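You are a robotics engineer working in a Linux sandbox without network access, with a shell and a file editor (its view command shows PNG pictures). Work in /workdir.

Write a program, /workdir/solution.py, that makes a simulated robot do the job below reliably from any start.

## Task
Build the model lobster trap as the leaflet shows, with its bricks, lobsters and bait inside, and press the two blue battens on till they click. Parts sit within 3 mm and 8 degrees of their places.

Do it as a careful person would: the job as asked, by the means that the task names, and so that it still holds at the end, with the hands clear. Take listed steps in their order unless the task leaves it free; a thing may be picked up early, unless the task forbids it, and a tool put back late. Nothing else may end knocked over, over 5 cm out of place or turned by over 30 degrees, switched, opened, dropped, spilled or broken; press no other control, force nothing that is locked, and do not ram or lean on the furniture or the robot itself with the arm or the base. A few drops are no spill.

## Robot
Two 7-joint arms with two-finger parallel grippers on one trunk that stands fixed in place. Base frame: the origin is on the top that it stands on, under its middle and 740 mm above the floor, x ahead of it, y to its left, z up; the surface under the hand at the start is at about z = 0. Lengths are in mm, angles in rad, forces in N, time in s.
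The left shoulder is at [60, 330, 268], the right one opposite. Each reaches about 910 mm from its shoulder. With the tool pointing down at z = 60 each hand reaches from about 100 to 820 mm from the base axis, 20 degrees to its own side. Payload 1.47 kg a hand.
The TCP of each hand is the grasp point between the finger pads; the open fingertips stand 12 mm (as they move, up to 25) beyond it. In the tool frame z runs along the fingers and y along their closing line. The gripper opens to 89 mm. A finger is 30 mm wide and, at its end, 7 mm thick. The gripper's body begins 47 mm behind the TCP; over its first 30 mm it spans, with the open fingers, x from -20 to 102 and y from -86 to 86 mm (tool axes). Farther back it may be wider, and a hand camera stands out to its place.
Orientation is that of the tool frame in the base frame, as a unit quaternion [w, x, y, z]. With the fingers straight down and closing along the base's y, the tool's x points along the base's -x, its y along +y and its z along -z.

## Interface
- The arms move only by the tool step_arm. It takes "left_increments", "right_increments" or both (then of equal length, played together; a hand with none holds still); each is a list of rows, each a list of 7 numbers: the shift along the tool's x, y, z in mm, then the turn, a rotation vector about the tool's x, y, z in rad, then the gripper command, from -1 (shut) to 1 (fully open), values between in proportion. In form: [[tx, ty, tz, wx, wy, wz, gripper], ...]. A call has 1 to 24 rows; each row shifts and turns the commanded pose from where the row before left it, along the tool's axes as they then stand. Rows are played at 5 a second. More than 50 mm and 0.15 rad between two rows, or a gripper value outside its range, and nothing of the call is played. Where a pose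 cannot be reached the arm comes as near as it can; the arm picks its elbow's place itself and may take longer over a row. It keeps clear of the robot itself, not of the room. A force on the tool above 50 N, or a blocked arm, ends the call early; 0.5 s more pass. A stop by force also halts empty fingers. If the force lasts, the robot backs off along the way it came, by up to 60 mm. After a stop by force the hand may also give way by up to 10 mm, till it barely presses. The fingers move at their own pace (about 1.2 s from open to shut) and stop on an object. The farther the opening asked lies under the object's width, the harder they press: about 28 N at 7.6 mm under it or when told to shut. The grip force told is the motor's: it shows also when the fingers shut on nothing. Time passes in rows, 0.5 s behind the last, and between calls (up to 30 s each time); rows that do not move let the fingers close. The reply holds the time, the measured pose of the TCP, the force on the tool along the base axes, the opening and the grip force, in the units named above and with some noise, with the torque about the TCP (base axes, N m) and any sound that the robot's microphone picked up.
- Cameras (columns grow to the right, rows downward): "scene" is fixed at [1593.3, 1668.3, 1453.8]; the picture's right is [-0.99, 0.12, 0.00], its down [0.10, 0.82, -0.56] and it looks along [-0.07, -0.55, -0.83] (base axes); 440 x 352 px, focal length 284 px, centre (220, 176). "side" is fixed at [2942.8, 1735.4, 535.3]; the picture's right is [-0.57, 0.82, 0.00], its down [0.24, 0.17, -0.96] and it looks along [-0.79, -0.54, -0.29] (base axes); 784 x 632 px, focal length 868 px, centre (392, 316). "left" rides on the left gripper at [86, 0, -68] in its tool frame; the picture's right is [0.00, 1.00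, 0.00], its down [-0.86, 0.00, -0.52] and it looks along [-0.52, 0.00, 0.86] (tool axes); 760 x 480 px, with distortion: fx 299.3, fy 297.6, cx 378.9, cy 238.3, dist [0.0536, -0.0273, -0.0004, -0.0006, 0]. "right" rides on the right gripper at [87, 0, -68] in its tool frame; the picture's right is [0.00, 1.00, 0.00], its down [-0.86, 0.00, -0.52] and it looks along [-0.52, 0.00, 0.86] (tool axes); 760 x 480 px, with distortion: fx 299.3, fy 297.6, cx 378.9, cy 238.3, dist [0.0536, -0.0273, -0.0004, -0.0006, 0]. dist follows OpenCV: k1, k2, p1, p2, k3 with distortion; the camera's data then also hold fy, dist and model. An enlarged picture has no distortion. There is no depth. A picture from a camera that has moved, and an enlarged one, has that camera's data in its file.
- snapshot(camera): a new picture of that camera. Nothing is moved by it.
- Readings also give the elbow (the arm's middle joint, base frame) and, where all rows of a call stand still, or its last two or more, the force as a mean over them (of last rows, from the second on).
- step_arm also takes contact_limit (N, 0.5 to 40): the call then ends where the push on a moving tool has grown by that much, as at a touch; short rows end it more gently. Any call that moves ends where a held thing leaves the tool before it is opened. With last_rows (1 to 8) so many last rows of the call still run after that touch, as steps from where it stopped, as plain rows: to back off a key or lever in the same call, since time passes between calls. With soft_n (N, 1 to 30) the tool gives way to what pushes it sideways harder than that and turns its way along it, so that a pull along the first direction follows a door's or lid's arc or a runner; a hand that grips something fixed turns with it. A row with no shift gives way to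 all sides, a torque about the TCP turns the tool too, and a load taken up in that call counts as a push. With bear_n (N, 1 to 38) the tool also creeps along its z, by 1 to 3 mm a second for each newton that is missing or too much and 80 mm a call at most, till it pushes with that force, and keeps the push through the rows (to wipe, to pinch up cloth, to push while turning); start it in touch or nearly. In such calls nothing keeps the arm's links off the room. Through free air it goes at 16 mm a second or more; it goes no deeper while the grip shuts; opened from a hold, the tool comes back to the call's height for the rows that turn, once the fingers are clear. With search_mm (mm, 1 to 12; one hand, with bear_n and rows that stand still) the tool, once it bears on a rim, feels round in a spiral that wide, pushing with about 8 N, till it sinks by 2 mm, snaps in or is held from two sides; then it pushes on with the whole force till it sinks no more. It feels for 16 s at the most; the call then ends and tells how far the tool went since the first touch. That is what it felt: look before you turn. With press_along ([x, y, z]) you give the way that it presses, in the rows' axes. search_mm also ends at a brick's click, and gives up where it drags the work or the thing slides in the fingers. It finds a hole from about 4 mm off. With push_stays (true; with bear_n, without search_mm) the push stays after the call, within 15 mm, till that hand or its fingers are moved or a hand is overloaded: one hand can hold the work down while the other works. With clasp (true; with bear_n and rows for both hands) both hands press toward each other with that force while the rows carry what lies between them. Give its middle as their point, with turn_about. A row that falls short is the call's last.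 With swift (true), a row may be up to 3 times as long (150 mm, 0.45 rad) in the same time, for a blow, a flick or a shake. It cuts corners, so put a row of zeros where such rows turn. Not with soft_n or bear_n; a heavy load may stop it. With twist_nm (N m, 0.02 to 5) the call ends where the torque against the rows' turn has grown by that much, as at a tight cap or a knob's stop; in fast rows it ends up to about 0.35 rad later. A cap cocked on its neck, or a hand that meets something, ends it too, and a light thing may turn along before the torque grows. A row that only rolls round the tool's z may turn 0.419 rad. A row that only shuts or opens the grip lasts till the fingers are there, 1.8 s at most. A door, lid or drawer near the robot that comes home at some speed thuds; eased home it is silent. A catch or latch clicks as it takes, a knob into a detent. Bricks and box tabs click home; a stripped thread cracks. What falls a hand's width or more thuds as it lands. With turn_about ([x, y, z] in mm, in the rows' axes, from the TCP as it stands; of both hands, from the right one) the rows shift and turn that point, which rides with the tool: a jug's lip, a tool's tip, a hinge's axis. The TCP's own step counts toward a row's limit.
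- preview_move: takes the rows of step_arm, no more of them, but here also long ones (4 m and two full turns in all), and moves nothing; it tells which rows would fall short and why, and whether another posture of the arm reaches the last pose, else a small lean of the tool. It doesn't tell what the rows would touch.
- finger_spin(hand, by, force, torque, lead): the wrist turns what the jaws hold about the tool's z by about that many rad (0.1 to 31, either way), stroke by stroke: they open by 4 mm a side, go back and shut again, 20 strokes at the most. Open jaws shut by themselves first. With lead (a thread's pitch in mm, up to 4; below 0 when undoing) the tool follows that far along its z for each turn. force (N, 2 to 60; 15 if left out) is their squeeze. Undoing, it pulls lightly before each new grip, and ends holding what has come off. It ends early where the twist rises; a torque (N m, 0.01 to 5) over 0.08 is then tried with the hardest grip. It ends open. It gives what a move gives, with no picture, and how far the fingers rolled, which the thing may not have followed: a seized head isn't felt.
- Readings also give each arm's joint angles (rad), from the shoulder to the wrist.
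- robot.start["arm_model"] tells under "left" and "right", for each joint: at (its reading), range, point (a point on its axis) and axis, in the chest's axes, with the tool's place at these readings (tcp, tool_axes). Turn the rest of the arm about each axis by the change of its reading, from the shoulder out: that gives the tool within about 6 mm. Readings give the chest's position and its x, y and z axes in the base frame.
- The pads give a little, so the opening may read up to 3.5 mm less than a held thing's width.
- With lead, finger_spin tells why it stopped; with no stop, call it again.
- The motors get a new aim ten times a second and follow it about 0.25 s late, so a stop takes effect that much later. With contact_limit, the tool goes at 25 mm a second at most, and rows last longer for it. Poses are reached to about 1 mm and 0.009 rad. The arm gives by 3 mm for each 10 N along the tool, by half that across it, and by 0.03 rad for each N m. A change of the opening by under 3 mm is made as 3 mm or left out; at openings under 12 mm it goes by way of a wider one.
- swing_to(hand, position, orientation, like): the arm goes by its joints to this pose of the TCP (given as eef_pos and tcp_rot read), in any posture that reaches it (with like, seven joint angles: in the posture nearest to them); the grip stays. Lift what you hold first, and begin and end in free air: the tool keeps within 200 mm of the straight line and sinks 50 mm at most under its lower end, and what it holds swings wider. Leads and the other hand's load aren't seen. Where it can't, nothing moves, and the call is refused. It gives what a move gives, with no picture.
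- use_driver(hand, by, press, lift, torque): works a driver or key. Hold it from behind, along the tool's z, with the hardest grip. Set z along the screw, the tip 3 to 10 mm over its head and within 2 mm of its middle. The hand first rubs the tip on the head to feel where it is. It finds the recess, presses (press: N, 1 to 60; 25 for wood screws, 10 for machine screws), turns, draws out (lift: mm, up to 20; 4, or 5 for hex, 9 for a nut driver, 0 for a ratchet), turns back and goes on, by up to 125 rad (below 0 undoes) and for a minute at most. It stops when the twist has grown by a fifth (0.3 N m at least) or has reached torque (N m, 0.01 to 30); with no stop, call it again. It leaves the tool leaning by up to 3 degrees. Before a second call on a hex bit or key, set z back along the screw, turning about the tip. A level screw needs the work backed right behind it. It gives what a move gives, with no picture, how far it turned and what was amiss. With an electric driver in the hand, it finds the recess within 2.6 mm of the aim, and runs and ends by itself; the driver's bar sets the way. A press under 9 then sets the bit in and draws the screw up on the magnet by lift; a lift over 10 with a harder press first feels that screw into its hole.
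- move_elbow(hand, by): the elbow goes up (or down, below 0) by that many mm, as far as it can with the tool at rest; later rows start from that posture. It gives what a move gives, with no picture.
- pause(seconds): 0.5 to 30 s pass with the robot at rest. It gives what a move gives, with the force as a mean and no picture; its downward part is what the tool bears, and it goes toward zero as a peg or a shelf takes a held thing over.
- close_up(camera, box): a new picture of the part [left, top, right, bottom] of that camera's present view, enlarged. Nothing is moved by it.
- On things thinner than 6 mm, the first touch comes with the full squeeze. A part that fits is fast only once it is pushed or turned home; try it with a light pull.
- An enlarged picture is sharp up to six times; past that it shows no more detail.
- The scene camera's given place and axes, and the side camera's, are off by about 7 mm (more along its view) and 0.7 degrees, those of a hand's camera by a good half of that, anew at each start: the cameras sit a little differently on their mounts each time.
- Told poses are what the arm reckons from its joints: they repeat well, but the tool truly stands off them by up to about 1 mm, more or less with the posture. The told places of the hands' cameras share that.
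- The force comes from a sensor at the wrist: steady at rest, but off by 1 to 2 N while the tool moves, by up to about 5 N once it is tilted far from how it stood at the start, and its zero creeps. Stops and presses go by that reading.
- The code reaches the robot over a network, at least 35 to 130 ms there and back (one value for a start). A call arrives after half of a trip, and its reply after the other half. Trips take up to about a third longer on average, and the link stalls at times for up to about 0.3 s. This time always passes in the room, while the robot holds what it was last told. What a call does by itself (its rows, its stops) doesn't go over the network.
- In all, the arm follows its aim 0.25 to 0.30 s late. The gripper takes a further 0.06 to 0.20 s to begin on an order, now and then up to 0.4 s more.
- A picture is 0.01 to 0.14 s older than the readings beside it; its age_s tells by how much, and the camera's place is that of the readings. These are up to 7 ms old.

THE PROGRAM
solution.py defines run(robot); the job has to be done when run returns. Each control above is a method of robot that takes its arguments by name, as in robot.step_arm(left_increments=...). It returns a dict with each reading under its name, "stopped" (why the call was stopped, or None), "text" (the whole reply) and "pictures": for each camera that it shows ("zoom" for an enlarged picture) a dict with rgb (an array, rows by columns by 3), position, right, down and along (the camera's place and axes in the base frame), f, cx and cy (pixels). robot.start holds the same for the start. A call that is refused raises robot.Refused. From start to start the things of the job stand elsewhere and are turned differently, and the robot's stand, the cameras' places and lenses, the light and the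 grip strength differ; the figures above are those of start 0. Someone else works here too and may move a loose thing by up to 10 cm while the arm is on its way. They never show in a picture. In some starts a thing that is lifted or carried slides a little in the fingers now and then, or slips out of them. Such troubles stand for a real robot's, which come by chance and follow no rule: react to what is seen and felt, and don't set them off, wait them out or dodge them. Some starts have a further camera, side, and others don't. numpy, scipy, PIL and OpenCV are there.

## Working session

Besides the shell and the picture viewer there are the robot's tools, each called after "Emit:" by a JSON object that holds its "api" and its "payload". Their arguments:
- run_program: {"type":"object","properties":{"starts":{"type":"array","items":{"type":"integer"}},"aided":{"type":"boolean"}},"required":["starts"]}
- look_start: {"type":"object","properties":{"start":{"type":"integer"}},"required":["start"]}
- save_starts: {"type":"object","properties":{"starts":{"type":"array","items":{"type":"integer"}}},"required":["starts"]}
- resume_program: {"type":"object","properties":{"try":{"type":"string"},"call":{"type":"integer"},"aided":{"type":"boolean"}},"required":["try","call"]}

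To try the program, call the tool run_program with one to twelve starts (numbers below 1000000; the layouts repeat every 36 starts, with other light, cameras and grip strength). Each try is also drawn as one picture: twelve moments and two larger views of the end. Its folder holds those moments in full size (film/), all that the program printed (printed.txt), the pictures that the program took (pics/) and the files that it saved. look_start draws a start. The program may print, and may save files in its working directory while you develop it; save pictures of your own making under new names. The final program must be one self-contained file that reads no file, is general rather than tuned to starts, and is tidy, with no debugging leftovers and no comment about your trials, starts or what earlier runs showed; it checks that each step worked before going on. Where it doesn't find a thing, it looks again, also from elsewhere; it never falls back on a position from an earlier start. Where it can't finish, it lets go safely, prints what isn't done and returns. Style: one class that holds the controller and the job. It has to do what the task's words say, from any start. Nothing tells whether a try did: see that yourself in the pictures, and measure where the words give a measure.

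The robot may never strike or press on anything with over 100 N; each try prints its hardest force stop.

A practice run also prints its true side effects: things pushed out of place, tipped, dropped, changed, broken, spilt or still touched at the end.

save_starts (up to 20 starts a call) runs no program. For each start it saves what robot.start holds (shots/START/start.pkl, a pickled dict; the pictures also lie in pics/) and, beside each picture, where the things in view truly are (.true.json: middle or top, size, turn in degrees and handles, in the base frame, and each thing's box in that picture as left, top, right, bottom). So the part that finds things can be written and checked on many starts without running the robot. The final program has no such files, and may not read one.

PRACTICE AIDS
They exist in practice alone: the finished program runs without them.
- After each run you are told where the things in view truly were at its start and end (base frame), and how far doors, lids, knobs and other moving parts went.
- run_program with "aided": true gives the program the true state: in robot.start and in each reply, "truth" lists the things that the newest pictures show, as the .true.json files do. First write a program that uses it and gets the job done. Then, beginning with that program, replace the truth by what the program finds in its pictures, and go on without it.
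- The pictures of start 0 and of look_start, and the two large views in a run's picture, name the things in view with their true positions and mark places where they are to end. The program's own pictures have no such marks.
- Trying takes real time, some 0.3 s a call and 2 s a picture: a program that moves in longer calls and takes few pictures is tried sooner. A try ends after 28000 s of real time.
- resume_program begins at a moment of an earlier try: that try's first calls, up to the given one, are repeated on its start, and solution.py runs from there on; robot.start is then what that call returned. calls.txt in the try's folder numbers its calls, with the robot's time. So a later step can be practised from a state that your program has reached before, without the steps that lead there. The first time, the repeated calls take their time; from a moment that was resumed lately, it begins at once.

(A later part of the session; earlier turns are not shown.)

```bash
cd /workdir && cat src/a_geom.py && cat t23.py && cat build.py
```

```text
from contextlib import suppress
from functools import lru_cache
from itertools import islice, product
from types import SimpleNamespace as Record

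import cv2
import numpy as np
from scipy.optimize import least_squares
from scipy.spatial import ConvexHull
from scipy.spatial.transform import Rotation

X, Y, Z = np.eye(3)
WOOD = ("wood",)


# ---------------------------------------------------------------- rigid poses (4 x 4, mm)

def turn(vector):
    return cv2.Rodrigues(np.asarray(vector, float))[0]


def turn_vector(matrix):
    return Rotation.from_matrix(matrix).as_rotvec()


def pose(position=(0, 0, 0), axes=None, yaw=0.0):
    result = np.eye(4)
    result[:3, :3] = turn(Z * yaw) @ (np.eye(3) if axes is None else axes)
    result[:3, 3] = position
    return result


def invert(p):
    return pose(-p[:3, :3].T @ p[:3, 3], p[:3, :3].T)


def shifted(p, by):
    return pose(p[:3, 3] + by, p[:3, :3])


def apply(p, points):
    return np.asarray(points, float) @ p[:3, :3].T + p[:3, 3]


def twisted(p, twist):
    """The pose moved by a shift and a turn, both in its own axes."""
    return p @ pose(twist[:3], turn(twist[3:]))


def twist_between(a, b):
    step = invert(a) @ b
    return np.r_[step[:3, 3], turn_vector(step[:3, :3])]


def upright(axes):
    """The nearest true rotation."""
    left, _, right = np.linalg.svd(np.asarray(axes, float))
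    return left @ right


def unit(v):
    return v / np.maximum(np.linalg.norm(v, axis=-1, keepdims=True), 1e-9)


# ---------------------------------------------------------------- shapes made of convex solids

def solid(corners, spacing=2.5):
    """A convex solid with points along its edges.

    An edge point is a row: place, tangent, the two face normals, whether the edge is sharp (smooth ones show only
    as outlines) and how far it lies sunk under its face.
    """
    hull = ConvexHull(corners)
    normals = hull.equations[:, :3]
    rows = []
    for i, (face, neighbours) in enumerate(zip(hull.simplices, hull.neighbors)):
        for k, j in enumerate(neighbours):
            bend = normals[i] @ normals[j]
            if j > i and bend < 0.9999:
                a, b = hull.points[np.delete(face, k)]
                length = np.linalg.norm(b - a)
                count = max(1, int(round(length / spacing)))
                rows += [np.r_[a + (b - a) * (n + 0.5) / count, (b - a) / length, normals[i], normals[j],
                               bend < 0.75, 0] for n in range(count)]
    planes = hull.equations[np.unique(hull.equations.round(4), axis=0, return_index=True)[1]]
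    return Record(corners=hull.points[hull.vertices], planes=planes, edges=np.array(rows))


def box(x, y, z, spacing=2.5):
    return solid([(a, b, c) for a in x for b in y for c in z], spacing)


def circle(radius, count):
    angles = np.arange(count) * 2 * np.pi / count
    return radius * np.c_[np.cos(angles), np.sin(angles), np.zeros(count)]


def lathe(x, y, profile, count=20):
    return solid(np.vstack([circle(radius, count) + (x, y, z) for radius, z in profile]))


def ring(x, y, z, radius, facing=1, sunk=1.0):
    """Edge points of a hole's rim, which lies sunk under the face at z."""
    out = circle(1.0, 16)
    normal = np.tile(Z * facing, (16, 1))
    return np.c_[out * radius + (x, y, z - facing * sunk), np.cross(Z, out), normal, normal, np.ones(16),
                 np.full(16, sunk)]


def blob(middle, radii, yaw=0.0):
    """An ellipsoid with a flat top and bottom."""
    corners = np.vstack([circle(np.sqrt(1 - h * h), 12) + (0, 0, h / 0.85) for h in (-0.85, -0.45, 0, 0.45, 0.85)])
    return solid(apply(pose(middle, yaw=yaw), corners * radii), 2.0)


def shape(solids, rings=(), colours=WOOD):
    corners = np.vstack([s.corners for s in solids])
    size = np.ptp(corners, axis=0)
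    inner = [s.corners.mean(0) + (s.corners - s.corners.mean(0)) * share for s in solids for share in (0.3, 0.6)]
    return Record(solids=solids, corners=corners, edges=np.vstack([s.edges for s in solids] + list(rings)),
                  colours=colours, hue=colours[:1], inner=thinned(np.vstack(inner), 150), middle=corners.min(0) + size / 2,
                  radius=np.linalg.norm(size) / 2)


def joined(bodies):
    """One shape from several, given as (shape, pose)."""
    def moved(rows, where):
        return np.c_[apply(where, rows[:, :3]), (rows[:, 3:12].reshape(-1, 3) @ where[:3, :3].T).reshape(-1, 9),
                     rows[:, 12:]]

    solids = [Record(corners=apply(where, s.corners), planes=s.planes @ invert(where), edges=np.zeros((0, 14)))
              for form, where in bodies for s in form.solids]
    return shape(solids, [moved(form.edges, where) for form, where in bodies])


def thinned(rows, most):
    return rows if len(rows) <= most else rows[np.linspace(0, len(rows) - 1, most).astype(int)]


def surface(solids, spacing):
    """Points spread over the faces of solids."""
    points = []
    for part in solids:
        for a, b, c in part.corners[ConvexHull(part.corners).simplices]:
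            count = int(max(np.linalg.norm(u - v) for u, v in ((a, b), (b, c), (c, a))) / spacing) + 1
            i, j = np.triu_indices(count + 1)
            points.append(a + np.outer(i / count, b - a) + np.outer(1 - j / count, c - a))
    points = np.vstack([part.corners for part in solids] + points)
    return points[np.unique(np.floor(points / spacing), axis=0, return_index=True)[1]]


def depth_in(solids, points):
    """How far each point lies inside the solids (below 0: outside)."""
    return -np.min([(points @ part.planes[:, :3].T + part.planes[:, 3]).max(1) for part in solids], axis=0)


def span(middle, width):
    return middle - width / 2, middle + width / 2


# ---------------------------------------------------------------- height maps

def relief(bodies, middle, half, step, growth):
    """The height of the table and of bodies (shape, pose) round a point; the bodies are widened by growth."""
    corner, count = np.asarray(middle[:2], float) - half, int(2 * half / step) + 1
    heights = np.zeros((count, count))
    for form, where in bodies:
        for part in form.solids:
            corners = apply(where, part.corners)
            low = np.clip(np.ceil((corners[:, :2].min(0) - growth - corner) / step), 0, count).astype(int)
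            high = np.clip(np.floor((corners[:, :2].max(0) + growth - corner) / step) + 1, 0, count).astype(int)
            if (high > low).all():
                normals = part.planes[:, :3] @ where[:3, :3].T
                level = normals @ where[:3, 3] - part.planes[:, 3] + growth * np.hypot(normals[:, 0], normals[:, 1])
                x, y = (corner[k] + step * np.arange(low[k], high[k]) for k in (0, 1))
                rise = np.where(np.abs(normals[:, 2]) < 1e-5, 1e-5, normals[:, 2])
                z = (level - x[:, None, None] * normals[:, 0] - y[:, None] * normals[:, 1]) / rise
                top = np.minimum(z[..., rise > 0].min(2), corners[:, 2].max())
                patch = heights[low[0]:high[0], low[1]:high[1]]
                patch[:] = np.maximum(patch, np.where(top >= z[..., rise < 0].max(2), top, 0))
    return Record(corner=corner, step=step, heights=heights)


def headroom(ground, points):
    """The least height of each set of points above a height map."""
    cells = np.clip(np.rint((points[..., :2] - ground.corner) / ground.step).astype(int), 0, len(ground.heights) - 1)
    return (points[..., 2] - ground.heights[cells[..., 0], cells[..., 1]]).min(-1)
from rp import *
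data,arm=pickle.load(open('runs/018_start6/data.pkl','rb')); ims=[]; b=Run('015_start6').state()
for p,j in data:
    v=view_of(p,[]); v.rgb=p['rgb']; v.n=len(ims); im=draw(v,[(t.sort.shape,t.pose) for t in b.loose('leaflet')])
    for x in link_balls(arm['left'],j[None])[0]:
        px,d=project(v,x[None,:3]); cv2.circle(im,tuple(px[0].astype(int).tolist()),int(x[3]*v.f/d[0]),(0,0,255),1,cv2.LINE_AA)
    ims.append(im)
montage(ims)
"build.py [final | until=NAME | state=PATH | drop=a,b]"
import sys,base64,re
a=dict(x.split('=') if '=' in x else (x,1) for x in sys.argv[1:])
s=''.join(open('/workdir/src/'+f+'.py').read() for f in 'a_geom b_parts c_arm d_sight e_plan f_job'.split())
if 'final' not in a:
    st=a.get('state')
    s+='\nUNTIL=%r\nSTATE=%r\nCALL0=%d\nDROP=%r\nOFFSET=%s\n'%(a.get('until'),st and base64.b64encode(open(st,'rb').read()).decode(),int(re.search(r'state(\d+)',st)[1]) if st else 0,[x for x in a.get('drop','').split(',') if x],a.get('offset',0))+open('/workdir/src/z_dev.py').read()
compile(s,'solution.py','exec'); open('/workdir/solution.py','w').write(s); print(len(s.splitlines()),'lines')
```

```bash
cd /workdir && sed -n 1,430p src/f_job.py
```

```text
# ---------------------------------------------------------------- the controller and the job

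HANDS = {"left": 1, "right": -1}
DOWN = np.diag([-1.0, 1.0, -1.0])
REACH = np.array([(60, -760), (920, -760), (920, 760), (60, 760)], np.float32)
CRUISE = 140
MEETING = np.array([480.0, 0, 200])
SEEN, SURE = 0.7, 0.85
ATTEMPTS = 10
TRUNK = shape([lathe(0, 0, [(60, 0), (60, 900)], 8)] + [lathe(60, 330 * s, [(65, 0), (65, 300)], 8) for s in SIDES])
FIXTURES = {"leaflet": 1, "tray": 2}
STOCK = {**FIXTURES, **{name: len(KINDS[name].seats) for name in PARTS}}


class Setback(Exception):
    """Something did not go as planned."""


class NoWay(Setback):
    """An arm can't get to a pose."""


class DeadEnd(Exception):
    """The job can't be finished."""


def other(hand):
    return "left" if hand == "right" else "right"


def middle_of(thing):
    return apply(thing.pose, thing.sort.shape.middle)


def corners_of(thing, margin=0):
    """The corners of a thing's bounding box, widened by a margin."""
    corners = thing.sort.shape.corners
    return apply(thing.pose, box(*zip(corners.min(0) - margin, corners.max(0) + margin), spacing=1e3).corners)


def seated(sort, where, seat):
    """Whether a part sits in a seat; a batten stands a little proud till it is pressed."""
    return pose_gap(sort, where, seat) < (4 if sort.name == "batten" else 3)


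def levelled(where):
    """The nearest pose that stands level on the table."""
    return pose(where[:3, 3] * (1, 1, 0), yaw=np.arctan2(where[1, 0], where[0, 0]))


class TrapBuilder:
    """Builds the model lobster trap: one hand carries each part while the camera of the other one watches."""

    def __init__(self, robot):
        start = robot.start
        chest = pose(start["chest position"], upright(np.transpose(start["chest axes"])))
        self.robot = robot
        self.readings = dict(start)
        self.arm = {hand: arm_of(start["arm_model"][hand], chest) for hand in HANDS}
        self.lens = {hand: start["pictures"][hand] for hand in HANDS}
        self.mount = {hand: np.zeros(6) for hand in HANDS}
        self.cast = {hand: np.zeros(2) for hand in HANDS}
        self.aim = {hand: self.tool(hand) for hand in HANDS}
        self.opening = dict.fromkeys(HANDS, OPEN)
        self.things = []
        self.floor = None
        self.assembly = KINDS["floor"].shape
        self.table = REACH
        self.bare_table = None
        self.load = None
        self.focus = MEETING
        self.shunned = []
        self.clicked = False

    # ------------------------------------------------------------ readings and what is known

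    def call(self, control, **arguments):
        """Uses one of the robot's controls, listens for a click, and notices a part that has left the fingers."""
        try:
            reply = getattr(self.robot, control)(**arguments)
        except self.robot.Refused as refusal:
            raise NoWay(f"{control} was refused: {refusal}") from refusal
        self.readings.update(reply)
        heard = " ".join(line for line in reply["text"].splitlines() if line.startswith("heard"))
        self.clicked = self.clicked or "snap" in heard or "click" in heard
        load = self.load
        if load and self.readings[load.hand + "_finger_gap"] < load.gap / 2:
            self.load, self.focus = None, self.tool(load.hand)[:3, 3]
            self.forget([load.thing])
            raise Setback(f"the {load.thing.sort.name} slipped out of the fingers")
        return reply

    def tool(self, hand):
        w, x, y, z = self.readings[hand + "_tcp_rot"]
        return pose(self.readings[hand + "_eef_pos"], Rotation.from_quat([x, y, z, w]).as_matrix())

    def joints(self, hand):
        return np.array(self.readings[hand + "_joint angles"], float)

    def gap(self, hand):
        return int(np.clip(round(self.readings[hand + "_finger_gap"]), 0, OPEN))

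    def carries(self, hand):
        return self.load is not None and self.load.hand == hand

    def bodies(self, *skipped):
        """Shapes and poses of the things that stand somewhere, but for the skipped ones."""
        skipped += (self.load.thing,) if self.load else ()
        return [(thing.sort.shape, thing.pose) for thing in self.things if all(thing is not s for s in skipped)]

    def screens(self, point, *skipped):
        """The bodies that may hide something near a point."""
        return [(form, where, 0) for form, where in self.bodies(*skipped)
                if np.linalg.norm(apply(where, form.middle) - point) < form.radius + 220]

    def loose(self, name=None):
        return [thing for thing in self.things
                if thing.seat is None and thing is not self.floor and name in (None, thing.sort.name)]

    def built(self):
        """The wooden parts of the trap as far as it stands."""
        return [self.floor] + [thing for thing in self.things if thing.seat is not None and thing.sort.shape.colours == WOOD]

    def note(self, sort, where, stray=False):
        self.things.append(Record(sort=sort, pose=where, seat=None, stray=stray))
        return self.things[-1]

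    def forget(self, things):
        self.things = [thing for thing in self.things if all(thing is not lost for lost in things)]

    def move_floor(self, where):
        self.floor.pose = levelled(where)
        for thing in self.things:
            if thing.seat is not None:
                thing.pose = self.floor.pose @ thing.seat

    # ------------------------------------------------------------ moving the arms

    def send(self, hand, rows, **options):
        """Plays twists as rows and tells whether all of them ran."""
        grip = 2 * self.opening[hand] / OPEN - 1
        rows, stopped = [[*map(float, row), grip] for row in rows], None
        for first in range(0, len(rows), 24):
            stopped = stopped or self.call("step_arm", **{hand + "_increments": rows[first:first + 24]}, **options)["stopped"]
        if stopped:
            self.aim[hand] = self.tool(hand)
        return not stopped

    def play(self, hand, path, **options):
        start, self.aim[hand] = self.aim[hand], path[-1]
        return self.send(hand, [twist_between(a, b) for a, b in zip([start] + path, path)], **options)

    def feel_to(self, hand, target, step=5.0, force=8):
        """Moves slowly from where the tool truly is to a pose, and tells whether nothing was touched on the way."""
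        self.aim[hand] = self.tool(hand)
        return self.play(hand, glide(self.aim[hand], target, step), contact_limit=force)

    def set_fingers(self, hand, opening):
        self.opening[hand] = opening
        self.send(hand, np.zeros((1, 6)))

    def outline(self, hand):
        """Points on the hand and on what it carries, in the tool's axes."""
        points = [thinned(part, 250) for part in hand_points(self.gap(hand), self.gap(hand))]
        if self.carries(hand):
            form = self.load.thing.sort.shape
            points.append(apply(self.load.pose, np.vstack([form.corners, thinned(form.edges[:, :3], 150)])))
        return np.vstack(points)

    def lifted(self, hand, tool, level=CRUISE):
        """A tool pose, raised till all of the hand and its load is above a level."""
        return shifted(tool, Z * max(0, level - apply(tool, self.outline(hand))[:, 2].min()))

    def balls(self, hand, joints):
        """Balls that cover an arm with its hand and load, for rows of joint angles."""
        own = HAND_BALLS
        if self.carries(hand):
            corners = corners_of(Record(sort=self.load.thing.sort, pose=self.load.pose))
            own = np.vstack([own, np.c_[corners, np.full(len(corners), 20)]])
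        moved = [np.c_[apply(tool, own[:, :3]), own[:, 3]] for tool in arm_state(self.arm[hand], joints)[0]]
        return np.concatenate([link_balls(self.arm[hand], joints), moved], 1)

    def tall(self):
        """Balls along the upper edges of the leaflet, which stands as high as the shoulders."""
        points = np.vstack([apply(sheet.pose, sheet.sort.shape.edges[::5, :3]) for sheet in self.loose("leaflet")] + [Z * 1e4])
        return np.pad(points[points[:, 2] > 170], ((0, 0), (0, 1)))

    def surroundings(self):
        """Height maps that keep the hands, and the arms' links, off everything that stands round them."""
        bodies = self.bodies()
        return relief(bodies + [(TRUNK, pose())], (400, 0), 900, 10, 18), relief(bodies, (400, 0), 900, 15, 62)

    def margins(self, hand, tools, joints, grounds, others):
        """For poses of an arm: how far (mm) it stays above the things, off the other arm's balls and off the leaflet."""
        points, balls = self.outline(hand), self.balls(hand, joints)
        links = balls[:, 2:15, :3] - Z * balls[:, 2:15, 3:]
        above = headroom(grounds[0], np.array([apply(tool, points) for tool in tools]))
        return np.minimum(above, headroom(grounds[1], links) + 15), ball_gap(balls, others), ball_gap(balls[:, :6], self.tall())

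    def route(self, hand, target):
        """A path to a pose above the things that the arm can follow freely, or None."""
        arm, start, grounds = self.arm[hand], self.aim[hand], self.surroundings()
        others = self.balls(other(hand), self.joints(other(hand))[None])[0]
        now = self.margins(hand, [start], self.joints(hand)[None], grounds, others)
        for level in (CRUISE, 210, 310):
            up, over = self.lifted(hand, start, level), self.lifted(hand, target, level)
            for winding in (0, 1, -1):
                rise, across = glide(start, up, 25) + [up], glide(up, over, 42, winding) + [over]
                path = rise + across + glide(over, target, 25) + [target]
                joints = follow(arm, self.joints(hand), path)
                if joints is not None and leeway(arm, joints).min() > min(0.1, leeway(arm, self.joints(hand)) - 0.01):
                    clear, apart, off = self.margins(hand, path, joints, grounds, others)
                    if clear[len(rise):].min() > 12 and apart.min() > min(20, now[1][0] - 2) and off.min() > min(4, now[2][0] - 1):
                        return path
        return None

    def swing(self, hand, target):
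        """Goes to a pose by the joints, into the posture with the elbow on top."""
        x, y, z, w = Rotation.from_matrix(target[:3, :3]).as_quat().tolist()
        like = postures(self.arm[hand], target[None])[0][0].tolist()
        reply = self.call("swing_to", hand=hand, position=target[:3, 3].tolist(), orientation=[w, x, y, z], like=like)
        self.aim[hand] = self.tool(hand) if reply["stopped"] else target
        if reply["stopped"]:
            raise Setback(reply["stopped"])

    def rise(self, hand, level=CRUISE):
        """Lifts the hand straight up, slowly at first, to a level and clear of what stands round it."""
        level = max(level, relief(self.bodies(), self.aim[hand][:3, 3], 45, 5, 5).heights.max() + 15)
        top = self.lifted(hand, self.aim[hand], level)
        heights = np.cumsum(np.minimum(3 * 1.3 ** np.arange(30), 25))
        path = [shifted(self.aim[hand], Z * z) for z in heights[heights < top[2, 3] - self.aim[hand][2, 3]]]
        if not self.play(hand, path + [top, top]):
            raise Setback("the hand was stopped while it rose")
        self.aim[hand] = self.tool(hand)

    def retreat(self, hand):
        """Draws an empty hand away from what lies between its fingers."""
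        if abs(self.aim[hand][2, 1]) > 0.1:
            self.feel_to(hand, backed(self.aim[hand], 100))
        self.rise(hand)

    def raise_elbow(self, hand):
        arm = self.arm[hand]
        now, top = arm_state(arm, np.vstack([self.joints(hand), postures(arm, self.aim[hand][None])[0]]))[1][:, 3, 2]
        if top - now > (2 if ball_gap(link_balls(arm, self.joints(hand)[None]), self.tall())[0] < 45 else 6):
            self.call("move_elbow", hand=hand, by=float(top - now + 10))

    def travel(self, hand, target, first=True):
        """Goes to a pose above the things; the other arm makes way if need be."""
        path = self.route(hand, target)
        if path is None and first and not self.carries(other(hand)):
            self.park(other(hand), False)
            path = self.route(hand, target)
        if path is None:
            self.rise(hand, 330)
            self.swing(hand, self.lifted(hand, target, 330))
            path = self.route(hand, target)
        if path is None or not self.play(hand, path) or np.linalg.norm((self.tool(hand) - target)[:3, 3]) > 15:
            self.aim[hand] = self.tool(hand)
            raise NoWay("there is no free way for the arm")
        self.raise_elbow(hand)

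    def park(self, hand, first=True):
        side = HANDS[hand]
        options = np.array([pose((380, side * 520, 380), DOWN, yaw) for yaw in np.arange(12) * np.pi / 6])
        joints, room = postures(self.arm[hand], options)
        turning = np.abs(joints[:, 6] - self.joints(hand)[6]) + 100 * (room < 0.3)
        self.travel(hand, options[np.argmin(turning)], first)

    # ------------------------------------------------------------ looking

    def look(self, hand, points=None):
        """A view from a hand's camera, enlarged to hold the points."""
        lens = self.lens[hand]
        size = np.array(lens["rgb"].shape[1::-1])
        low, high = np.zeros(2), size
        if points is not None:
            local = apply(invert(self.tool(hand) @ CAMERA), points)
            pixels = np.clip(local[:, :2] / np.maximum(local[:, 2:], 1) * lens["f"] + (lens["cx"], lens["cy"]), 0, size)
            half = size / 2 * np.clip(((np.ptp(pixels, axis=0) + 30) / size).max(), 0.2, 1)
            centre = np.clip((pixels.min(0) + pixels.max(0)) / 2, half, size - half)
            low, high = centre - half, centre + half
        box_ = [int(round(value)) for value in (*low, *high)]
        picture = self.call("close_up", camera=hand, box=box_)["pictures"]["zoom"]
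        blockers = [(hand_shape(self.gap(each)), self.tool(each), 1.5) for each in HANDS]
        view = view_of(picture, blockers + [(CAMERA_SHAPE, self.tool(other(hand)), 3)])
        view.hand, view.pose, view.cast = hand, twisted(view.told, self.mount[hand]), self.cast[hand]
        return view

    def viewpoints(self, hand, point, distances, elevations, others):
        """The poses from which a hand's camera can look at a point, with the arm's joint angles and leeway there."""
        tools = np.array([looking(point, distance, heading, np.radians(elevation), 0.1) for distance in distances
                          for elevation in elevations for heading in np.arange(18) * np.pi / 9])
        joints, room = postures(self.arm[hand], tools)
        clear, apart, off = self.margins(hand, tools, joints, self.surroundings(), others)
        good = (room > 0.25) & (clear > 25) & (apart > 35) & (off > 15)
        return tools[good], joints[good], room[good]

    def inspect(self, point, radius, count=3, hands=None):
        """Views of a spot from several sides, taken by the hand that gets round it best."""
        others = self.balls(self.load.hand, self.joints(self.load.hand)[None])[0] if self.load else np.zeros((1, 4))
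        for farther, elevation in ((1, 62), (1.3, 50), (1.6, 72)):
            options = {hand: self.viewpoints(hand, point, [farther * max(280, 1.8 * radius)], [elevation], others)
                       for hand in hands or HANDS if not self.carries(hand)}
            hand = max(options, key=lambda each: len(options[each][0]) + np.tanh(HANDS[each] * point[1] / 200) * 4)
            tools, joints, _ = options[hand]
            if len(tools) > 2:
                break
        order = np.argsort(joints[:, 6] * (1 if self.joints(hand)[6] < 0 else -1))
        self.opening[hand], views = OPEN, []
        for k in sorted({int((n + 0.5) * len(order) / count) for n in range(count)}) if len(order) else ():
            with suppress(NoWay):
                self.travel(hand, tools[order[k]])
                views.append(self.look(hand, point + circle(radius, 12)))
        return views

    def overview(self):
        """Views of the whole table from high above."""
        views = []
        for hand in HANDS:
            self.opening[hand] = OPEN
            self.rise(hand, 360)
        tours = {hand: [looking(np.array([500, side * 270, 0]), 520, np.radians(-side * heading), np.radians(70), 0.1)
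                        for heading in (35, 120, 210, 300)] for hand, side in HANDS.items()}
        for hand in sorted(HANDS, key=lambda each: -HANDS[each] * self.aim[each][1, 3]):
            self.swing(hand, tours[hand][0])
        for hand in HANDS:
            for tool in tours[hand]:
                self.travel(hand, tool)
                views.append(self.look(hand))
            self.cast[hand][:] = colour_cast(views[-len(tours[hand]):])
            self.park(hand)
        return views

    def calibrate(self, views):
        """Learns from views of the floor how the two cameras sit on their mounts."""
        form, where, sights = self.assembly, self.floor.pose, []
        for view in views:
            others = self.screens(where[:3, 3], *self.built())
            fit = fit_pose(form, where, [view], others, doubt(where, 6, 0.5, 0.012, 0.002))
            fit = fit_pose(form, fit.pose, [view], others, doubt(where, 1.5, 2, 0.004, 0.006))
            if fit.count > 200 and fit.share > 0.4:
                fit.pose = view.told @ invert(view.pose) @ fit.pose
                sights.append((view.hand, view.told, fit))
        if len({hand for hand, _, _ in sights}) < 2:
            raise Setback("the cameras don't both show the trap's floor")
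        self.mount, where = mount_errors(sights, where)
        self.move_floor(where)
        for view in views:
            view.pose = twisted(view.told, self.mount[view.hand])

    def inset(self, point):
        """How far a point lies inside the table's outline."""
        return cv2.pointPolygonTest(np.float32(self.table), (float(point[0]), float(point[1])), True)

    def area_round(self, point, radius):
        """The part of the table round a point."""
        disc = np.float32((point + circle(radius, 12))[:, :2])
        size, outline = cv2.intersectConvexConvex(disc, np.float32(self.table))
        return outline.reshape(-1, 2) if size > radius ** 2 / 2 else disc

    def find_floor(self, views, area, least=0.3):
        """Looks for the trap in an area and tells whether it is there."""
        fits = locate(kind("floor", self.assembly, usual=[pose()]), 1, views, area, [])
        if not fits or fits[0].share < least:
            return False
        self.floor = self.floor or self.note(KINDS["floor"], fits[0].pose)
        self.move_floor(fits[0].pose)
        return True

    def missing(self, name):
        return STOCK[name] - sum(thing.sort.name == name for thing in self.things)

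    def gather(self, scenes, names, least=SEEN, fallen=False):
        """Looks in scenes (views, area) for the things of these names that aren't known yet. Gives the doubtful finds."""
        added, finds = True, []
        while added:
            others, added, finds = [(form, where, 0) for form, where in self.bodies()], False, []
            for sort in map(KINDS.get, names):
                for views, area in [scene for scene in scenes if scene[0] and self.missing(sort.name)]:
                    fits = locate(sort, self.missing(sort.name), views, area, others)
                    if fallen and sort.seats and not (fits and grade(fits[0]) > SURE + 0.1):
                        fits += locate_fallen(sort, views, area, others)
                    finds += [(sort, fit) for fit in fits if self.inset(apply(fit.pose, sort.shape.middle)) > 10]
            finds.sort(key=lambda find: -grade(find[1]))
            for sort, fit in finds:
                if self.missing(sort.name) and grade(fit) > (SURE if added else least) and \
                        not overlap(sort.shape, fit.pose, self.bodies()):
                    added = bool(self.note(sort, fit.pose, fallen))
        return [Record(sort=sort, pose=fit.pose) for sort, fit in finds if sort.seats and grade(fit) > 0.55]

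    def survey(self):
        """Finds the trap's floor, the trays, the leaflet and the parts."""
        self.forget(self.loose())
        wide = self.overview()
        self.table = table_outline(wide, REACH)
        if not self.find_floor(wide, self.table):
            raise Setback("the trap's floor isn't to be seen")
        self.calibrate(wide)
        self.gather([(wide, self.table)], FIXTURES)
        self.calibrate(wide + [view for hand in HANDS for view in self.inspect(middle_of(self.floor), 160, 2, [hand])])
        self.bare_table = plan_view(wide, REACH, 0, ("table",))[..., 2] > 0.1
        scenes = [(self.inspect(middle_of(tray), 230), self.area_round(middle_of(tray), 340)) for tray in self.loose("tray")]
        self.forget(self.loose("tray"))
        self.gather(scenes, PARTS)
        self.gather(scenes, ("tray",))
        self.gather([(wide, self.table)], ("tray",))

    def review(self, point, radius=200, count=3, least=SURE):
        """Looks afresh at all that stands round a point, and more closely at a doubtful find."""
        point = np.r_[point[:2], 20]
        views = self.inspect(point, radius, count)
        if not views:
            return
        scenes = [(views, self.area_round(point, radius + 60))]
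        if np.linalg.norm((middle_of(self.floor) - point)[:2]) < radius + 50:
            fit = self.fit_trap(views, 3, self.floor.pose)
            if fit.share > 0.5 or not self.find_floor(views, self.area_round(point, radius + 150), max(fit.share + 0.1, 0.4)):
                self.move_floor(fit.pose if fit.share > 0.35 else self.floor.pose)
        near = [thing for thing in self.loose() if np.linalg.norm((middle_of(thing) - point)[:2]) < radius
                and not (self.load and thing is self.load.thing)]
        gone = [thing for thing in near if not (self.refind(thing, views) if thing.stray else self.refit(thing, views, 2))]
        self.forget(gone)
        self.gather(scenes, FIXTURES)
        for thing in gone:
            if thing.sort.name in FIXTURES and self.missing(thing.sort.name):
                self.things.append(thing)
        doubtful = self.gather(scenes, PARTS, least, True)
```

```bash
cd /workdir && sed -n 430,860p src/f_job.py
```

```text
        doubtful = self.gather(scenes, PARTS, least, True)
        if doubtful and least == SURE:
            self.review(middle_of(doubtful[0]), doubtful[0].sort.shape.radius + 55, 4, (SEEN + SURE) / 2)

    def refit(self, thing, views, shift):
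        """Corrects a standing thing's place from views, and tells whether they show it there."""
        fit = fit_pose(thing.sort.shape, thing.pose, views, self.screens(middle_of(thing), thing),
                       standing_doubt(thing.sort, thing.pose, shift, False))
        if grade(fit) > SEEN:
            thing.pose = fit.pose
        return grade(fit) > SEEN

    def refind(self, thing, views):
        """The same for a thing that may have shifted or tipped in any way."""
        form, others = thing.sort.shape, self.screens(middle_of(thing), thing)
        fit = settle(thing.sort, fit_pose(form, thing.pose, views, others, free_doubt(form, thing.pose, 3)), views, others)
        thing.pose = fit.pose
        return grade(fit) > SURE

    def search(self, name):
        """Looks all over the table, from near the last trouble outward, till no part of a name is missing."""
        spots = [np.array([x, y, 0.0]) for x in (270, 560) for y in (-460, -150, 150, 460) if self.inset((x, y)) > -100]
        for count in (3, 4):
            for spot in sorted(spots, key=lambda each: np.linalg.norm(each - self.focus)):
                if self.missing(name):
                    self.review(spot, count=count)
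        if self.missing(name):
            raise DeadEnd(f"a {name} isn't to be found")

    # ------------------------------------------------------------ choosing how to move a part

    def stance(self, thing, wheres, among=None):
        grounds = grounds_at(self.bodies(thing), apply(wheres[0], thing.sort.shape.middle))
        return stance(thing.sort, wheres, grounds, self.tall(), self.arm, self.shunned, among)

    def free_spots(self, thing):
        """Places on the bare table with room for a part: two in good reach of each hand, the nearer hand's first."""
        rows, columns = self.bare_table.shape
        heights = relief(self.bodies(thing) + [(TRUNK, pose())], REACH.min(0) + 760, 760, CELL, 0).heights[:columns, :rows]
        room = cv2.distanceTransform(np.uint8(self.bare_table.T & (heights == 0)), cv2.DIST_L2, 5) * CELL
        places, spots = REACH.min(0) + CELL * np.argwhere(room > 0), []
        for hand in sorted(HANDS, key=lambda each: -HANDS[each] * middle_of(thing)[1]):
            merits = np.minimum(room[room > 0], thing.sort.shape.radius + 60)
            merits -= 0.2 * np.abs(np.linalg.norm(places - self.arm[hand].points[0, :2], axis=1) - 430)
            for _ in range(2):
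                spots.append(np.r_[places[np.argmax(merits)], 0])
                merits[np.linalg.norm(places - spots[-1][:2], axis=1) < 100] = -np.inf
        return spots

    def handover(self, thing, take, give):
        """Two transfers that bring a part to its goal by way of the other hand, or None."""
        pairs = []
        for giver, side in HANDS.items():
            for yaw in (0, -0.5, 0.5):
                via = self.stance(thing, [placed(thing.sort, turn(Z * yaw) @ turn(X * side * np.pi / 4), MEETING)])
                seconds = list(islice(transfers(thing.sort, via, give, [other(giver)]), 0, 150, 3))
                pairs += islice(([first, second] for first in islice(transfers(thing.sort, take, via, [giver]), 0, 200, 4)
                                 for second in seconds if hands_apart(first, second)), 1)
        return min(pairs, key=lambda pair: pair[0].cost + pair[1].cost, default=None)

    def detour(self, thing, take, give):
        """A transfer that lays a part on a free spot, turned so that it can be brought to its goal from there; or None."""
        sort, spots = thing.sort, self.free_spots(thing)
        for drop, spot in product((0, 8), spots):
            options = []
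            for rest, yaw in product(sort.rests, np.arange(8) * np.pi / 4):
                where = placed(sort, turn(Z * yaw) @ rest[:3, :3], spot + apply(rest, sort.shape.middle) * Z)
                first = next(transfers(sort, take, self.stance(thing, [shifted(where, Z * drop)], take), HANDS), None)
                second = first and next(transfers(sort, self.stance(thing, [where], give), give, HANDS), None)
                options += [(first.cost + 1.5 * second.cost, first)] if second else []
            if options:
                return [min(options, key=lambda option: option[0])[1]]
        for tilt in (0.6, 1.25):
            for spot in spots:
                turns = [turn(Z * yaw) @ turn(axis * tilt) @ sort.rests[0][:3, :3]
                         for axis in (X, -X, Y, -Y)[:2 if sort.shape.radius > 60 else 4] for yaw in np.arange(8) * np.pi / 4]
                wheres = [placed(sort, axes, spot + Z * (9 - ((sort.shape.corners - sort.shape.middle) @ axes[2]).min()))
                          for axes in turns]
                first = next(transfers(sort, take, self.stance(thing, wheres, take), HANDS), None)
                if first:
                    return [first]
        return None

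    def choose(self, sort, goal):
        """The next part of a sort, its transfers, and whether they end at the goal. Stray parts go first."""
        for stray in (True, False):
            things, options = [thing for thing in self.loose(sort.name) if thing.stray == stray], []
            gives = [self.stance(thing, [goal]) for thing in things]
            for thing, give in zip(things, gives):
                options += [(thing, plan) for plan in islice(transfers(sort, self.stance(thing, [thing.pose], give), give, HANDS), 1)]
            if options:
                thing, plan = min(options, key=lambda option: option[1].cost)
                return thing, [plan], True
            for thing, give in zip(things, gives):
                take = self.stance(thing, [thing.pose])
                plans = self.handover(thing, take, give) if sort.shape.radius > 60 else None
                plans = plans or self.detour(thing, take, give)
                if plans:
                    return thing, plans, len(plans) == 2
        self.focus = middle_of(self.loose(sort.name)[0])
        raise Setback(f"the fingers can't get at the {sort.name}")

    # ------------------------------------------------------------ taking a part

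    def standoff(self, thing, plan):
        """How far the hand has to be backed from a hold for its fingers to be clear of the part."""
        way = (backed(plan.tool, 1) - plan.tool)[:3, 3]
        fingers = apply(thing.pose @ plan.flip @ plan.hold, hand_points(plan.opening, plan.opening)[0])
        return max((corners_of(thing) @ way).max() + 10 - (fingers @ way).min(), 15)

    def seize(self, thing, plan, check):
        """Goes down onto the planned hold, with a last check of the part's place on the way, and shuts the fingers."""
        hand, above = plan.hand, self.standoff(thing, plan)

        def approach(distance, step=5.0):
            return self.feel_to(hand, backed(thing.pose @ plan.flip @ plan.hold, distance), step)

        if not approach(above):
            raise Setback(f"something is in the way to the {thing.sort.name}")
        check()
        if not (approach(above - 6) and approach(0, 3.5)):
            raise Setback(f"the fingers don't get round the {thing.sort.name}")
        self.set_fingers(hand, 0)
        gap = self.readings[hand + "_finger_gap"]
        if not max(plan.width - 5, 2) < gap < plan.width + 2.5:
            self.set_fingers(hand, plan.opening)
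            raise Setback(f"the fingers didn't get hold of the {thing.sort.name}")
        thing.stray = True
        self.load = Record(hand=hand, thing=thing, pose=invert(plan.hold), gap=gap, width=plan.width, seat=None, tries=0,
                           origin=self.tool(hand) @ invert(plan.hold))

    def pick(self, thing, plan, watched):
        """Takes a part up. If its goal is to be watched, the other hand goes there first."""
        hand, planned, self.focus = plan.hand, thing.pose, middle_of(thing)

        def check(shift=1.5):
            if not self.refit(thing, [self.look(hand, corners_of(thing, 25))], shift) or \
                    pose_gap(thing.sort, thing.pose, planned) > 8:
                raise Setback(f"the {thing.sort.name} isn't where it was")

        self.shunned.append(plan.tool)
        self.opening[hand] = plan.opening
        self.travel(hand, self.lifted(hand, backed(plan.tool, self.standoff(thing, plan))))
        if watched:
            self.watch(other(hand), thing.sort, plan.goal, plan.hold)
        check(3)
        self.seize(thing, plan, check)
        self.shunned.pop()
        self.rise(hand)

    def hand_over(self, first, second):
        """Passes the carried part to the other hand."""
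        load, thing, form = self.load, self.load.thing, self.load.thing.sort.shape

        def check():
            sigma = doubt(thing.pose, 1.5, 1.5, 0.01, 0.01, form.middle)
            fit = fit_pose(form, thing.pose, [self.look(second.hand, corners_of(thing, 25))], [], sigma)
            thing.pose = fit.pose if grade(fit) > SEEN else thing.pose

        self.shunned.append(second.tool)
        self.travel(first.hand, first.goal @ invert(load.pose))
        self.opening[second.hand] = second.opening
        self.travel(second.hand, backed(second.tool, 120))
        thing.pose = self.tool(first.hand) @ load.pose
        if not self.fit_load([self.look(each, corners_of(thing, 25)) for each in HANDS]):
            raise Setback(f"the {thing.sort.name} isn't to be seen in the hand")
        thing.pose, second.flip = self.tool(first.hand) @ load.pose, invert(first.goal) @ second.tool @ invert(second.hold)
        self.seize(thing, second, check)
        self.shunned.pop()
        spot = max(self.free_spots(thing), key=lambda each: each[1] * HANDS[second.hand] > 0)
        self.load.origin = pose(spot - Z * (form.corners @ second.goal[2, :3]).min(), second.goal[:3, :3])
        self.set_fingers(first.hand, slack_opening(first.width))
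        self.retreat(first.hand)

    def fetch(self, sort, seat):
        """Gets a part of a sort into a hand, held so that it can go into the seat."""
        for _ in range(4):
            self.search(sort.name)
            thing, plans, final = self.choose(sort, self.floor.pose @ seat)
            self.pick(thing, plans[0], final and len(plans) == 1)
            if len(plans) == 2:
                self.hand_over(*plans)
            if final:
                self.load.seat = invert(self.floor.pose) @ plans[-1].goal
                return
            self.set_down(plans[0].goal)
            self.review(self.focus, sort.shape.radius + 90)
        raise Setback(f"the {sort.name} doesn't come to lie so that it can be fitted")

    # ------------------------------------------------------------ setting a part down

    def faces(self, hand, point):
        """Whether a hand's camera has a point well in view."""
        x, y, z = apply(invert(self.aim[hand] @ CAMERA), point)
        return abs(x) < 0.4 * z and -0.3 * z < y < 0.22 * z and z < 600 and self.gap(hand) > 80

    def watch(self, hand, sort, goal, hold):
        """Puts a hand's camera where it tells most about a part that the other hand holds over its goal.
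        Tells whether there is such a place."""
        worker, point, tool = other(hand), apply(goal, sort.shape.middle), goal @ hold
        stack = np.array([shifted(tool, Z * z) for z in (0, 60, 130)])
        joints = np.vstack([postures(self.arm[worker], stack)[0], self.joints(worker)])
        others = self.balls(worker, joints).reshape(-1, 4)
        tools, joints, room = self.viewpoints(hand, point, (330, 390, 470, 560), (35, 50), others)
        efforts = np.abs(joints - self.joints(hand)).max(1) / 25 + np.maximum(0, 0.5 - room)
        if self.faces(hand, point) and ball_gap(self.balls(hand, self.joints(hand)[None]), others)[0] > 30:
            tools, efforts = np.concatenate([tools, self.aim[hand][None]]), np.r_[efforts, -0.15]
        if not len(tools):
            return False
        efforts += sum(np.linalg.norm((tools - failed)[:, :3, 3], axis=1) < 100 for failed in self.shunned)
        part, tool = (shifted(each, Z * (sort.entry + 8)) for each in (goal, tool))
        screens = [(hand_shape(self.gap(worker)), tool, 1.5), (CAMERA_SHAPE, tool, 3)] + self.screens(point)
        known = np.linalg.inv(held_doubt(sort, tool, invert(hold), 3, 2))
        known = known.T @ known + insight(sort.shape, part, (tool @ CAMERA)[:3, 3], screens)
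        levers = np.array([np.c_[np.eye(3), np.cross(np.eye(3), corner).T][:2] for corner in thinned(sort.shape.corners, 12)])
        doubts = [np.trace(levers @ np.linalg.inv(known + insight(sort.shape, part, eye, screens)) @ levers.transpose(0, 2, 1),
                           axis1=1, axis2=2).mean() for eye in (tools @ CAMERA)[:, :3, 3]]
        best = np.argmin(0.5 * np.log(doubts) + efforts)
        if best < len(joints):
            self.opening[hand] = OPEN
            self.travel(hand, tools[best])
        return True

    def fit_trap(self, views, shift, start):
        others = self.screens(start[:3, 3], *self.built())
        if self.load:
            others.append((self.load.thing.sort.shape, self.tool(self.load.hand) @ self.load.pose, 2))
        sigma = doubt(start, shift, min(shift, 1), shift / 200, min(shift, 1) / 300, self.assembly.middle)
        return fit_pose(self.assembly, start, views, others, sigma)

    def fit_load(self, views):
        """Measures how the part sits between the fingers, and tells whether the views show it."""
        load, tool = self.load, self.tool(self.load.hand)
        sort, screens, best = load.thing.sort, self.screens(tool[:3, 3]), None
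        for slide, aside in ((0.7, 0.9), (4, 1.2), (12, 8)):
            if best is None or slide < 10 or grade(best) < SURE:
                fit = fit_pose(sort.shape, tool @ load.pose, views, screens, held_doubt(sort, tool, load.pose, slide, aside))
                best = fit if best is None or grade(fit) > grade(best) + 0.04 else best
        if grade(best) > SEEN:
            load.pose = invert(tool) @ best.pose
        return grade(best) > SEEN

    def link_views(self, views):
        """Fits the trap in the views of both hands. Gives the move that takes the second view to agree with the first."""
        second = self.fit_trap(views[1:], 4, self.floor.pose)
        first = self.fit_trap(views[:1], 2, second.pose)
        if min(first.share, second.share) < 0.3:
            raise Setback("the trap isn't where it was")
        link = first.pose @ invert(second.pose)
        views[1].pose = link @ views[1].pose
        self.move_floor(first.pose)
        return link, first.pose

    def release(self):
        load, self.load = self.load, None
        load.thing.pose = self.tool(load.hand) @ load.pose
        self.focus = middle_of(load.thing)
        self.set_fingers(load.hand, slack_opening(load.width))
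        self.retreat(load.hand)

    def set_down(self, goal):
        """Lowers the carried part onto a place till it touches, and lets it go."""
        hand, tool = self.load.hand, goal @ invert(self.load.pose)
        self.travel(hand, self.lifted(hand, tool))
        if self.feel_to(hand, shifted(tool, Z * 14)):
            self.feel_to(hand, shifted(tool, -Z * 1.5), 2.5, 4)
        self.release()

    def insert(self):
        """Lowers the carried part into its seat, steering by both cameras, and lets it go."""
        load, self.focus = self.load, middle_of(self.floor)
        hand, thing, sort, seat = load.hand, load.thing, load.thing.sort, load.seat
        load.tries += 1
        self.travel(hand, self.lifted(hand, self.floor.pose @ seat @ invert(load.pose)))
        if not self.watch(other(hand), sort, self.floor.pose @ seat, invert(load.pose)):
            raise Setback("there is no place to watch from")
        thing.pose = self.tool(hand) @ load.pose
        views = [self.look(each, np.vstack([corners_of(thing, 15), corners_of(self.floor, 15)])) for each in (hand, other(hand))]
        link, trap = self.link_views(views)
        if not self.fit_load(views):
            raise Setback(f"the {sort.name} isn't to be seen in the hand")
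        for attempt in range(3):
            if not self.feel_to(hand, shifted(trap @ seat @ invert(load.pose), Z * (sort.entry + 8))):
                raise Setback(f"something is in the way of the {sort.name}")
            thing.pose = self.tool(hand) @ load.pose
            points = np.vstack([corners_of(thing, 30), corners_of(Record(sort=sort, pose=trap @ seat), 50)])
            views = [self.look(each, points) for each in (hand, other(hand))]
            views[1].pose = link @ views[1].pose
            fit = self.fit_trap(views, 1.5, trap)
            if fit.share < 0.3 or not self.fit_load(views):
                raise Setback(f"the {sort.name} or the trap has moved")
            trap = fit.pose
            self.move_floor(trap)
            if self.lower(trap @ seat @ invert(load.pose), attempt > 0):
                return self.release()
        self.shunned.append(self.aim[other(hand)])
        raise Setback(f"the {sort.name} doesn't go into its seat")

    def lower(self, goal, feel_round):
        """Brings the tool down to a pose and tells whether the carried part has gone home; if not, it is eased off."""
        hand, sort = self.load.hand, self.load.thing.sort
        enough = 4 if sort.name == "batten" else 2

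        def short():
            return self.tool(hand)[2, 3] - goal[2, 3]

        self.feel_to(hand, shifted(goal, Z * (sort.entry + 2.5)), 2.5)
        self.feel_to(hand, shifted(goal, -Z * 1.5), 2.5, 6)
        if feel_round and short() > enough:
            self.send(hand, np.zeros((4, 6)), bear_n=8, search_mm=3, press_along=(-goal[2, :3]).tolist())
            self.aim[hand] = self.tool(hand)
        if enough - 0.5 < short() < sort.entry - 2:
            self.feel_to(hand, shifted(goal, -Z * 14), 1.5, 12)
        if short() < enough:
            return True
        self.play(hand, glide(self.aim[hand], shifted(self.aim[hand], Z * 5), 2.5))
        return False

    def confirm(self, hand, thing, seat):
        """Checks with both cameras that a part sits in its seat."""
        sort = thing.sort
        thing.pose = self.floor.pose @ seat
        views = [self.look(each, corners_of(thing, 70)) for each in (hand, other(hand))]
        start = self.link_views(views)[1] @ seat
        fit = fit_pose(sort.shape, start, views, self.screens(middle_of(thing), thing),
                       doubt(start, 2, 2.5, 2 / sort.shape.radius, 3 / sort.shape.radius, sort.shape.middle))
        thing.pose = fit.pose
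        if grade(fit) < SEEN or not seated(sort, fit.pose, start):
            raise Setback(f"the {sort.name} doesn't sit in its seat")

    def press(self, batten):
        """Presses on a batten with the shut fingertips, ever harder, till it clicks."""
        self.focus, along = middle_of(batten), batten.pose[:3, 0] * (1, 1, 0)
        tools = np.array([pose(self.focus + Z * (5 + tip_depth(0)), DOWN, np.arctan2(along[1], along[0]) + half)
                          for half in (0, np.pi)])
        costs = {(hand, k): cost + np.linalg.norm((self.aim[hand] - tools[k]) / (1, 1, 1, 100))
                 for hand in HANDS for k, cost in enumerate(reach_costs(self.arm[hand], tools, self.tall()))}
        hand, k = min(costs, key=costs.get)
        self.set_fingers(hand, 0)
        for offset in (0, -36, 36):
            tool = shifted(tools[k], along * offset)
            self.travel(hand, self.lifted(hand, shifted(tool, Z * 16)))
            self.feel_to(hand, shifted(tool, Z * 5))
            self.feel_to(hand, shifted(tool, -Z * 14), 2, 6)
            for _ in range(12):
                if not self.clicked and np.linalg.norm(self.readings[hand + "_ft_force"]) < 41:
                    self.play(hand, [shifted(self.aim[hand], -Z * 3)] * 2)
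            self.play(hand, glide(self.aim[hand], shifted(self.tool(hand), Z * 10), 5))
            self.rise(hand)
            if self.clicked:
                return
        raise Setback("the batten doesn't click")

    # ------------------------------------------------------------ the job

    def fit_in(self, sort, seat):
        """One attempt to get a part of a sort into a seat."""
        present = [thing for thing in self.loose(sort.name)
                   if not self.load and seated(sort, thing.pose, self.floor.pose @ seat)]
        if not present:
            if not self.load:
                self.fetch(sort, seat)
            hand, present = self.load.hand, [self.load.thing]
            self.insert()
            if not (sort.name == "batten" and self.clicked):
                self.confirm(hand, present[0], seat)
        if sort.name == "batten" and not self.clicked:
            self.press(present[0])
        present[0].seat, present[0].pose = seat, self.floor.pose @ seat
        if sort.shape.colours == WOOD:
            self.assembly = joined([(each.sort.shape, invert(self.floor.pose) @ each.pose) for each in self.built()])

    def clear_hands(self, keep):
        """Brings both hands up; a carried part goes back over the place it came from, and down there unless it is kept."""
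        for hand in sorted(HANDS, key=self.carries):
            self.aim[hand] = self.tool(hand)
            self.rise(hand) if self.carries(hand) else self.retreat(hand)
        if self.load and keep:
            self.travel(self.load.hand, self.lifted(self.load.hand, self.load.origin @ invert(self.load.pose)))
        elif self.load:
            trouble = self.focus
            self.set_down(self.load.origin)
            self.review(self.focus)
            self.focus = trouble

    def recover(self):
        self.clear_hands(self.load is not None and self.load.seat is not None and self.load.tries < 3)
        if self.bare_table is not None:
            self.review(self.focus)

    def persist(self, action, *arguments):
        """Tries an action again and again, with a fresh look after each setback."""
        trouble = None
        for _ in range(ATTEMPTS):
            try:
                if trouble:
                    self.recover()
                return action(*arguments)
            except Setback as setback:
                trouble = setback
        raise DeadEnd(str(trouble))

    def stand_back(self):
        self.clear_hands(False)
        for hand in HANDS:
            self.opening[hand] = OPEN
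            self.park(hand)

    def build(self):
        tasks = [(KINDS[name], seat) for name in PARTS for seat in KINDS[name].seats]
        try:
            self.persist(self.survey)
            while tasks:
                self.clicked, self.shunned = False, []
                self.persist(self.fit_in, *tasks[0])
                del tasks[0]
        except DeadEnd as reason:
            print(f"Stopped because {reason}. Not fitted: {', '.join(sort.name for sort, _ in tasks)}.")
        try:
            self.persist(self.stand_back)
        except DeadEnd as reason:
            print(f"The hands couldn't be parked because {reason}.")


def run(robot):
    TrapBuilder(robot).build()
```

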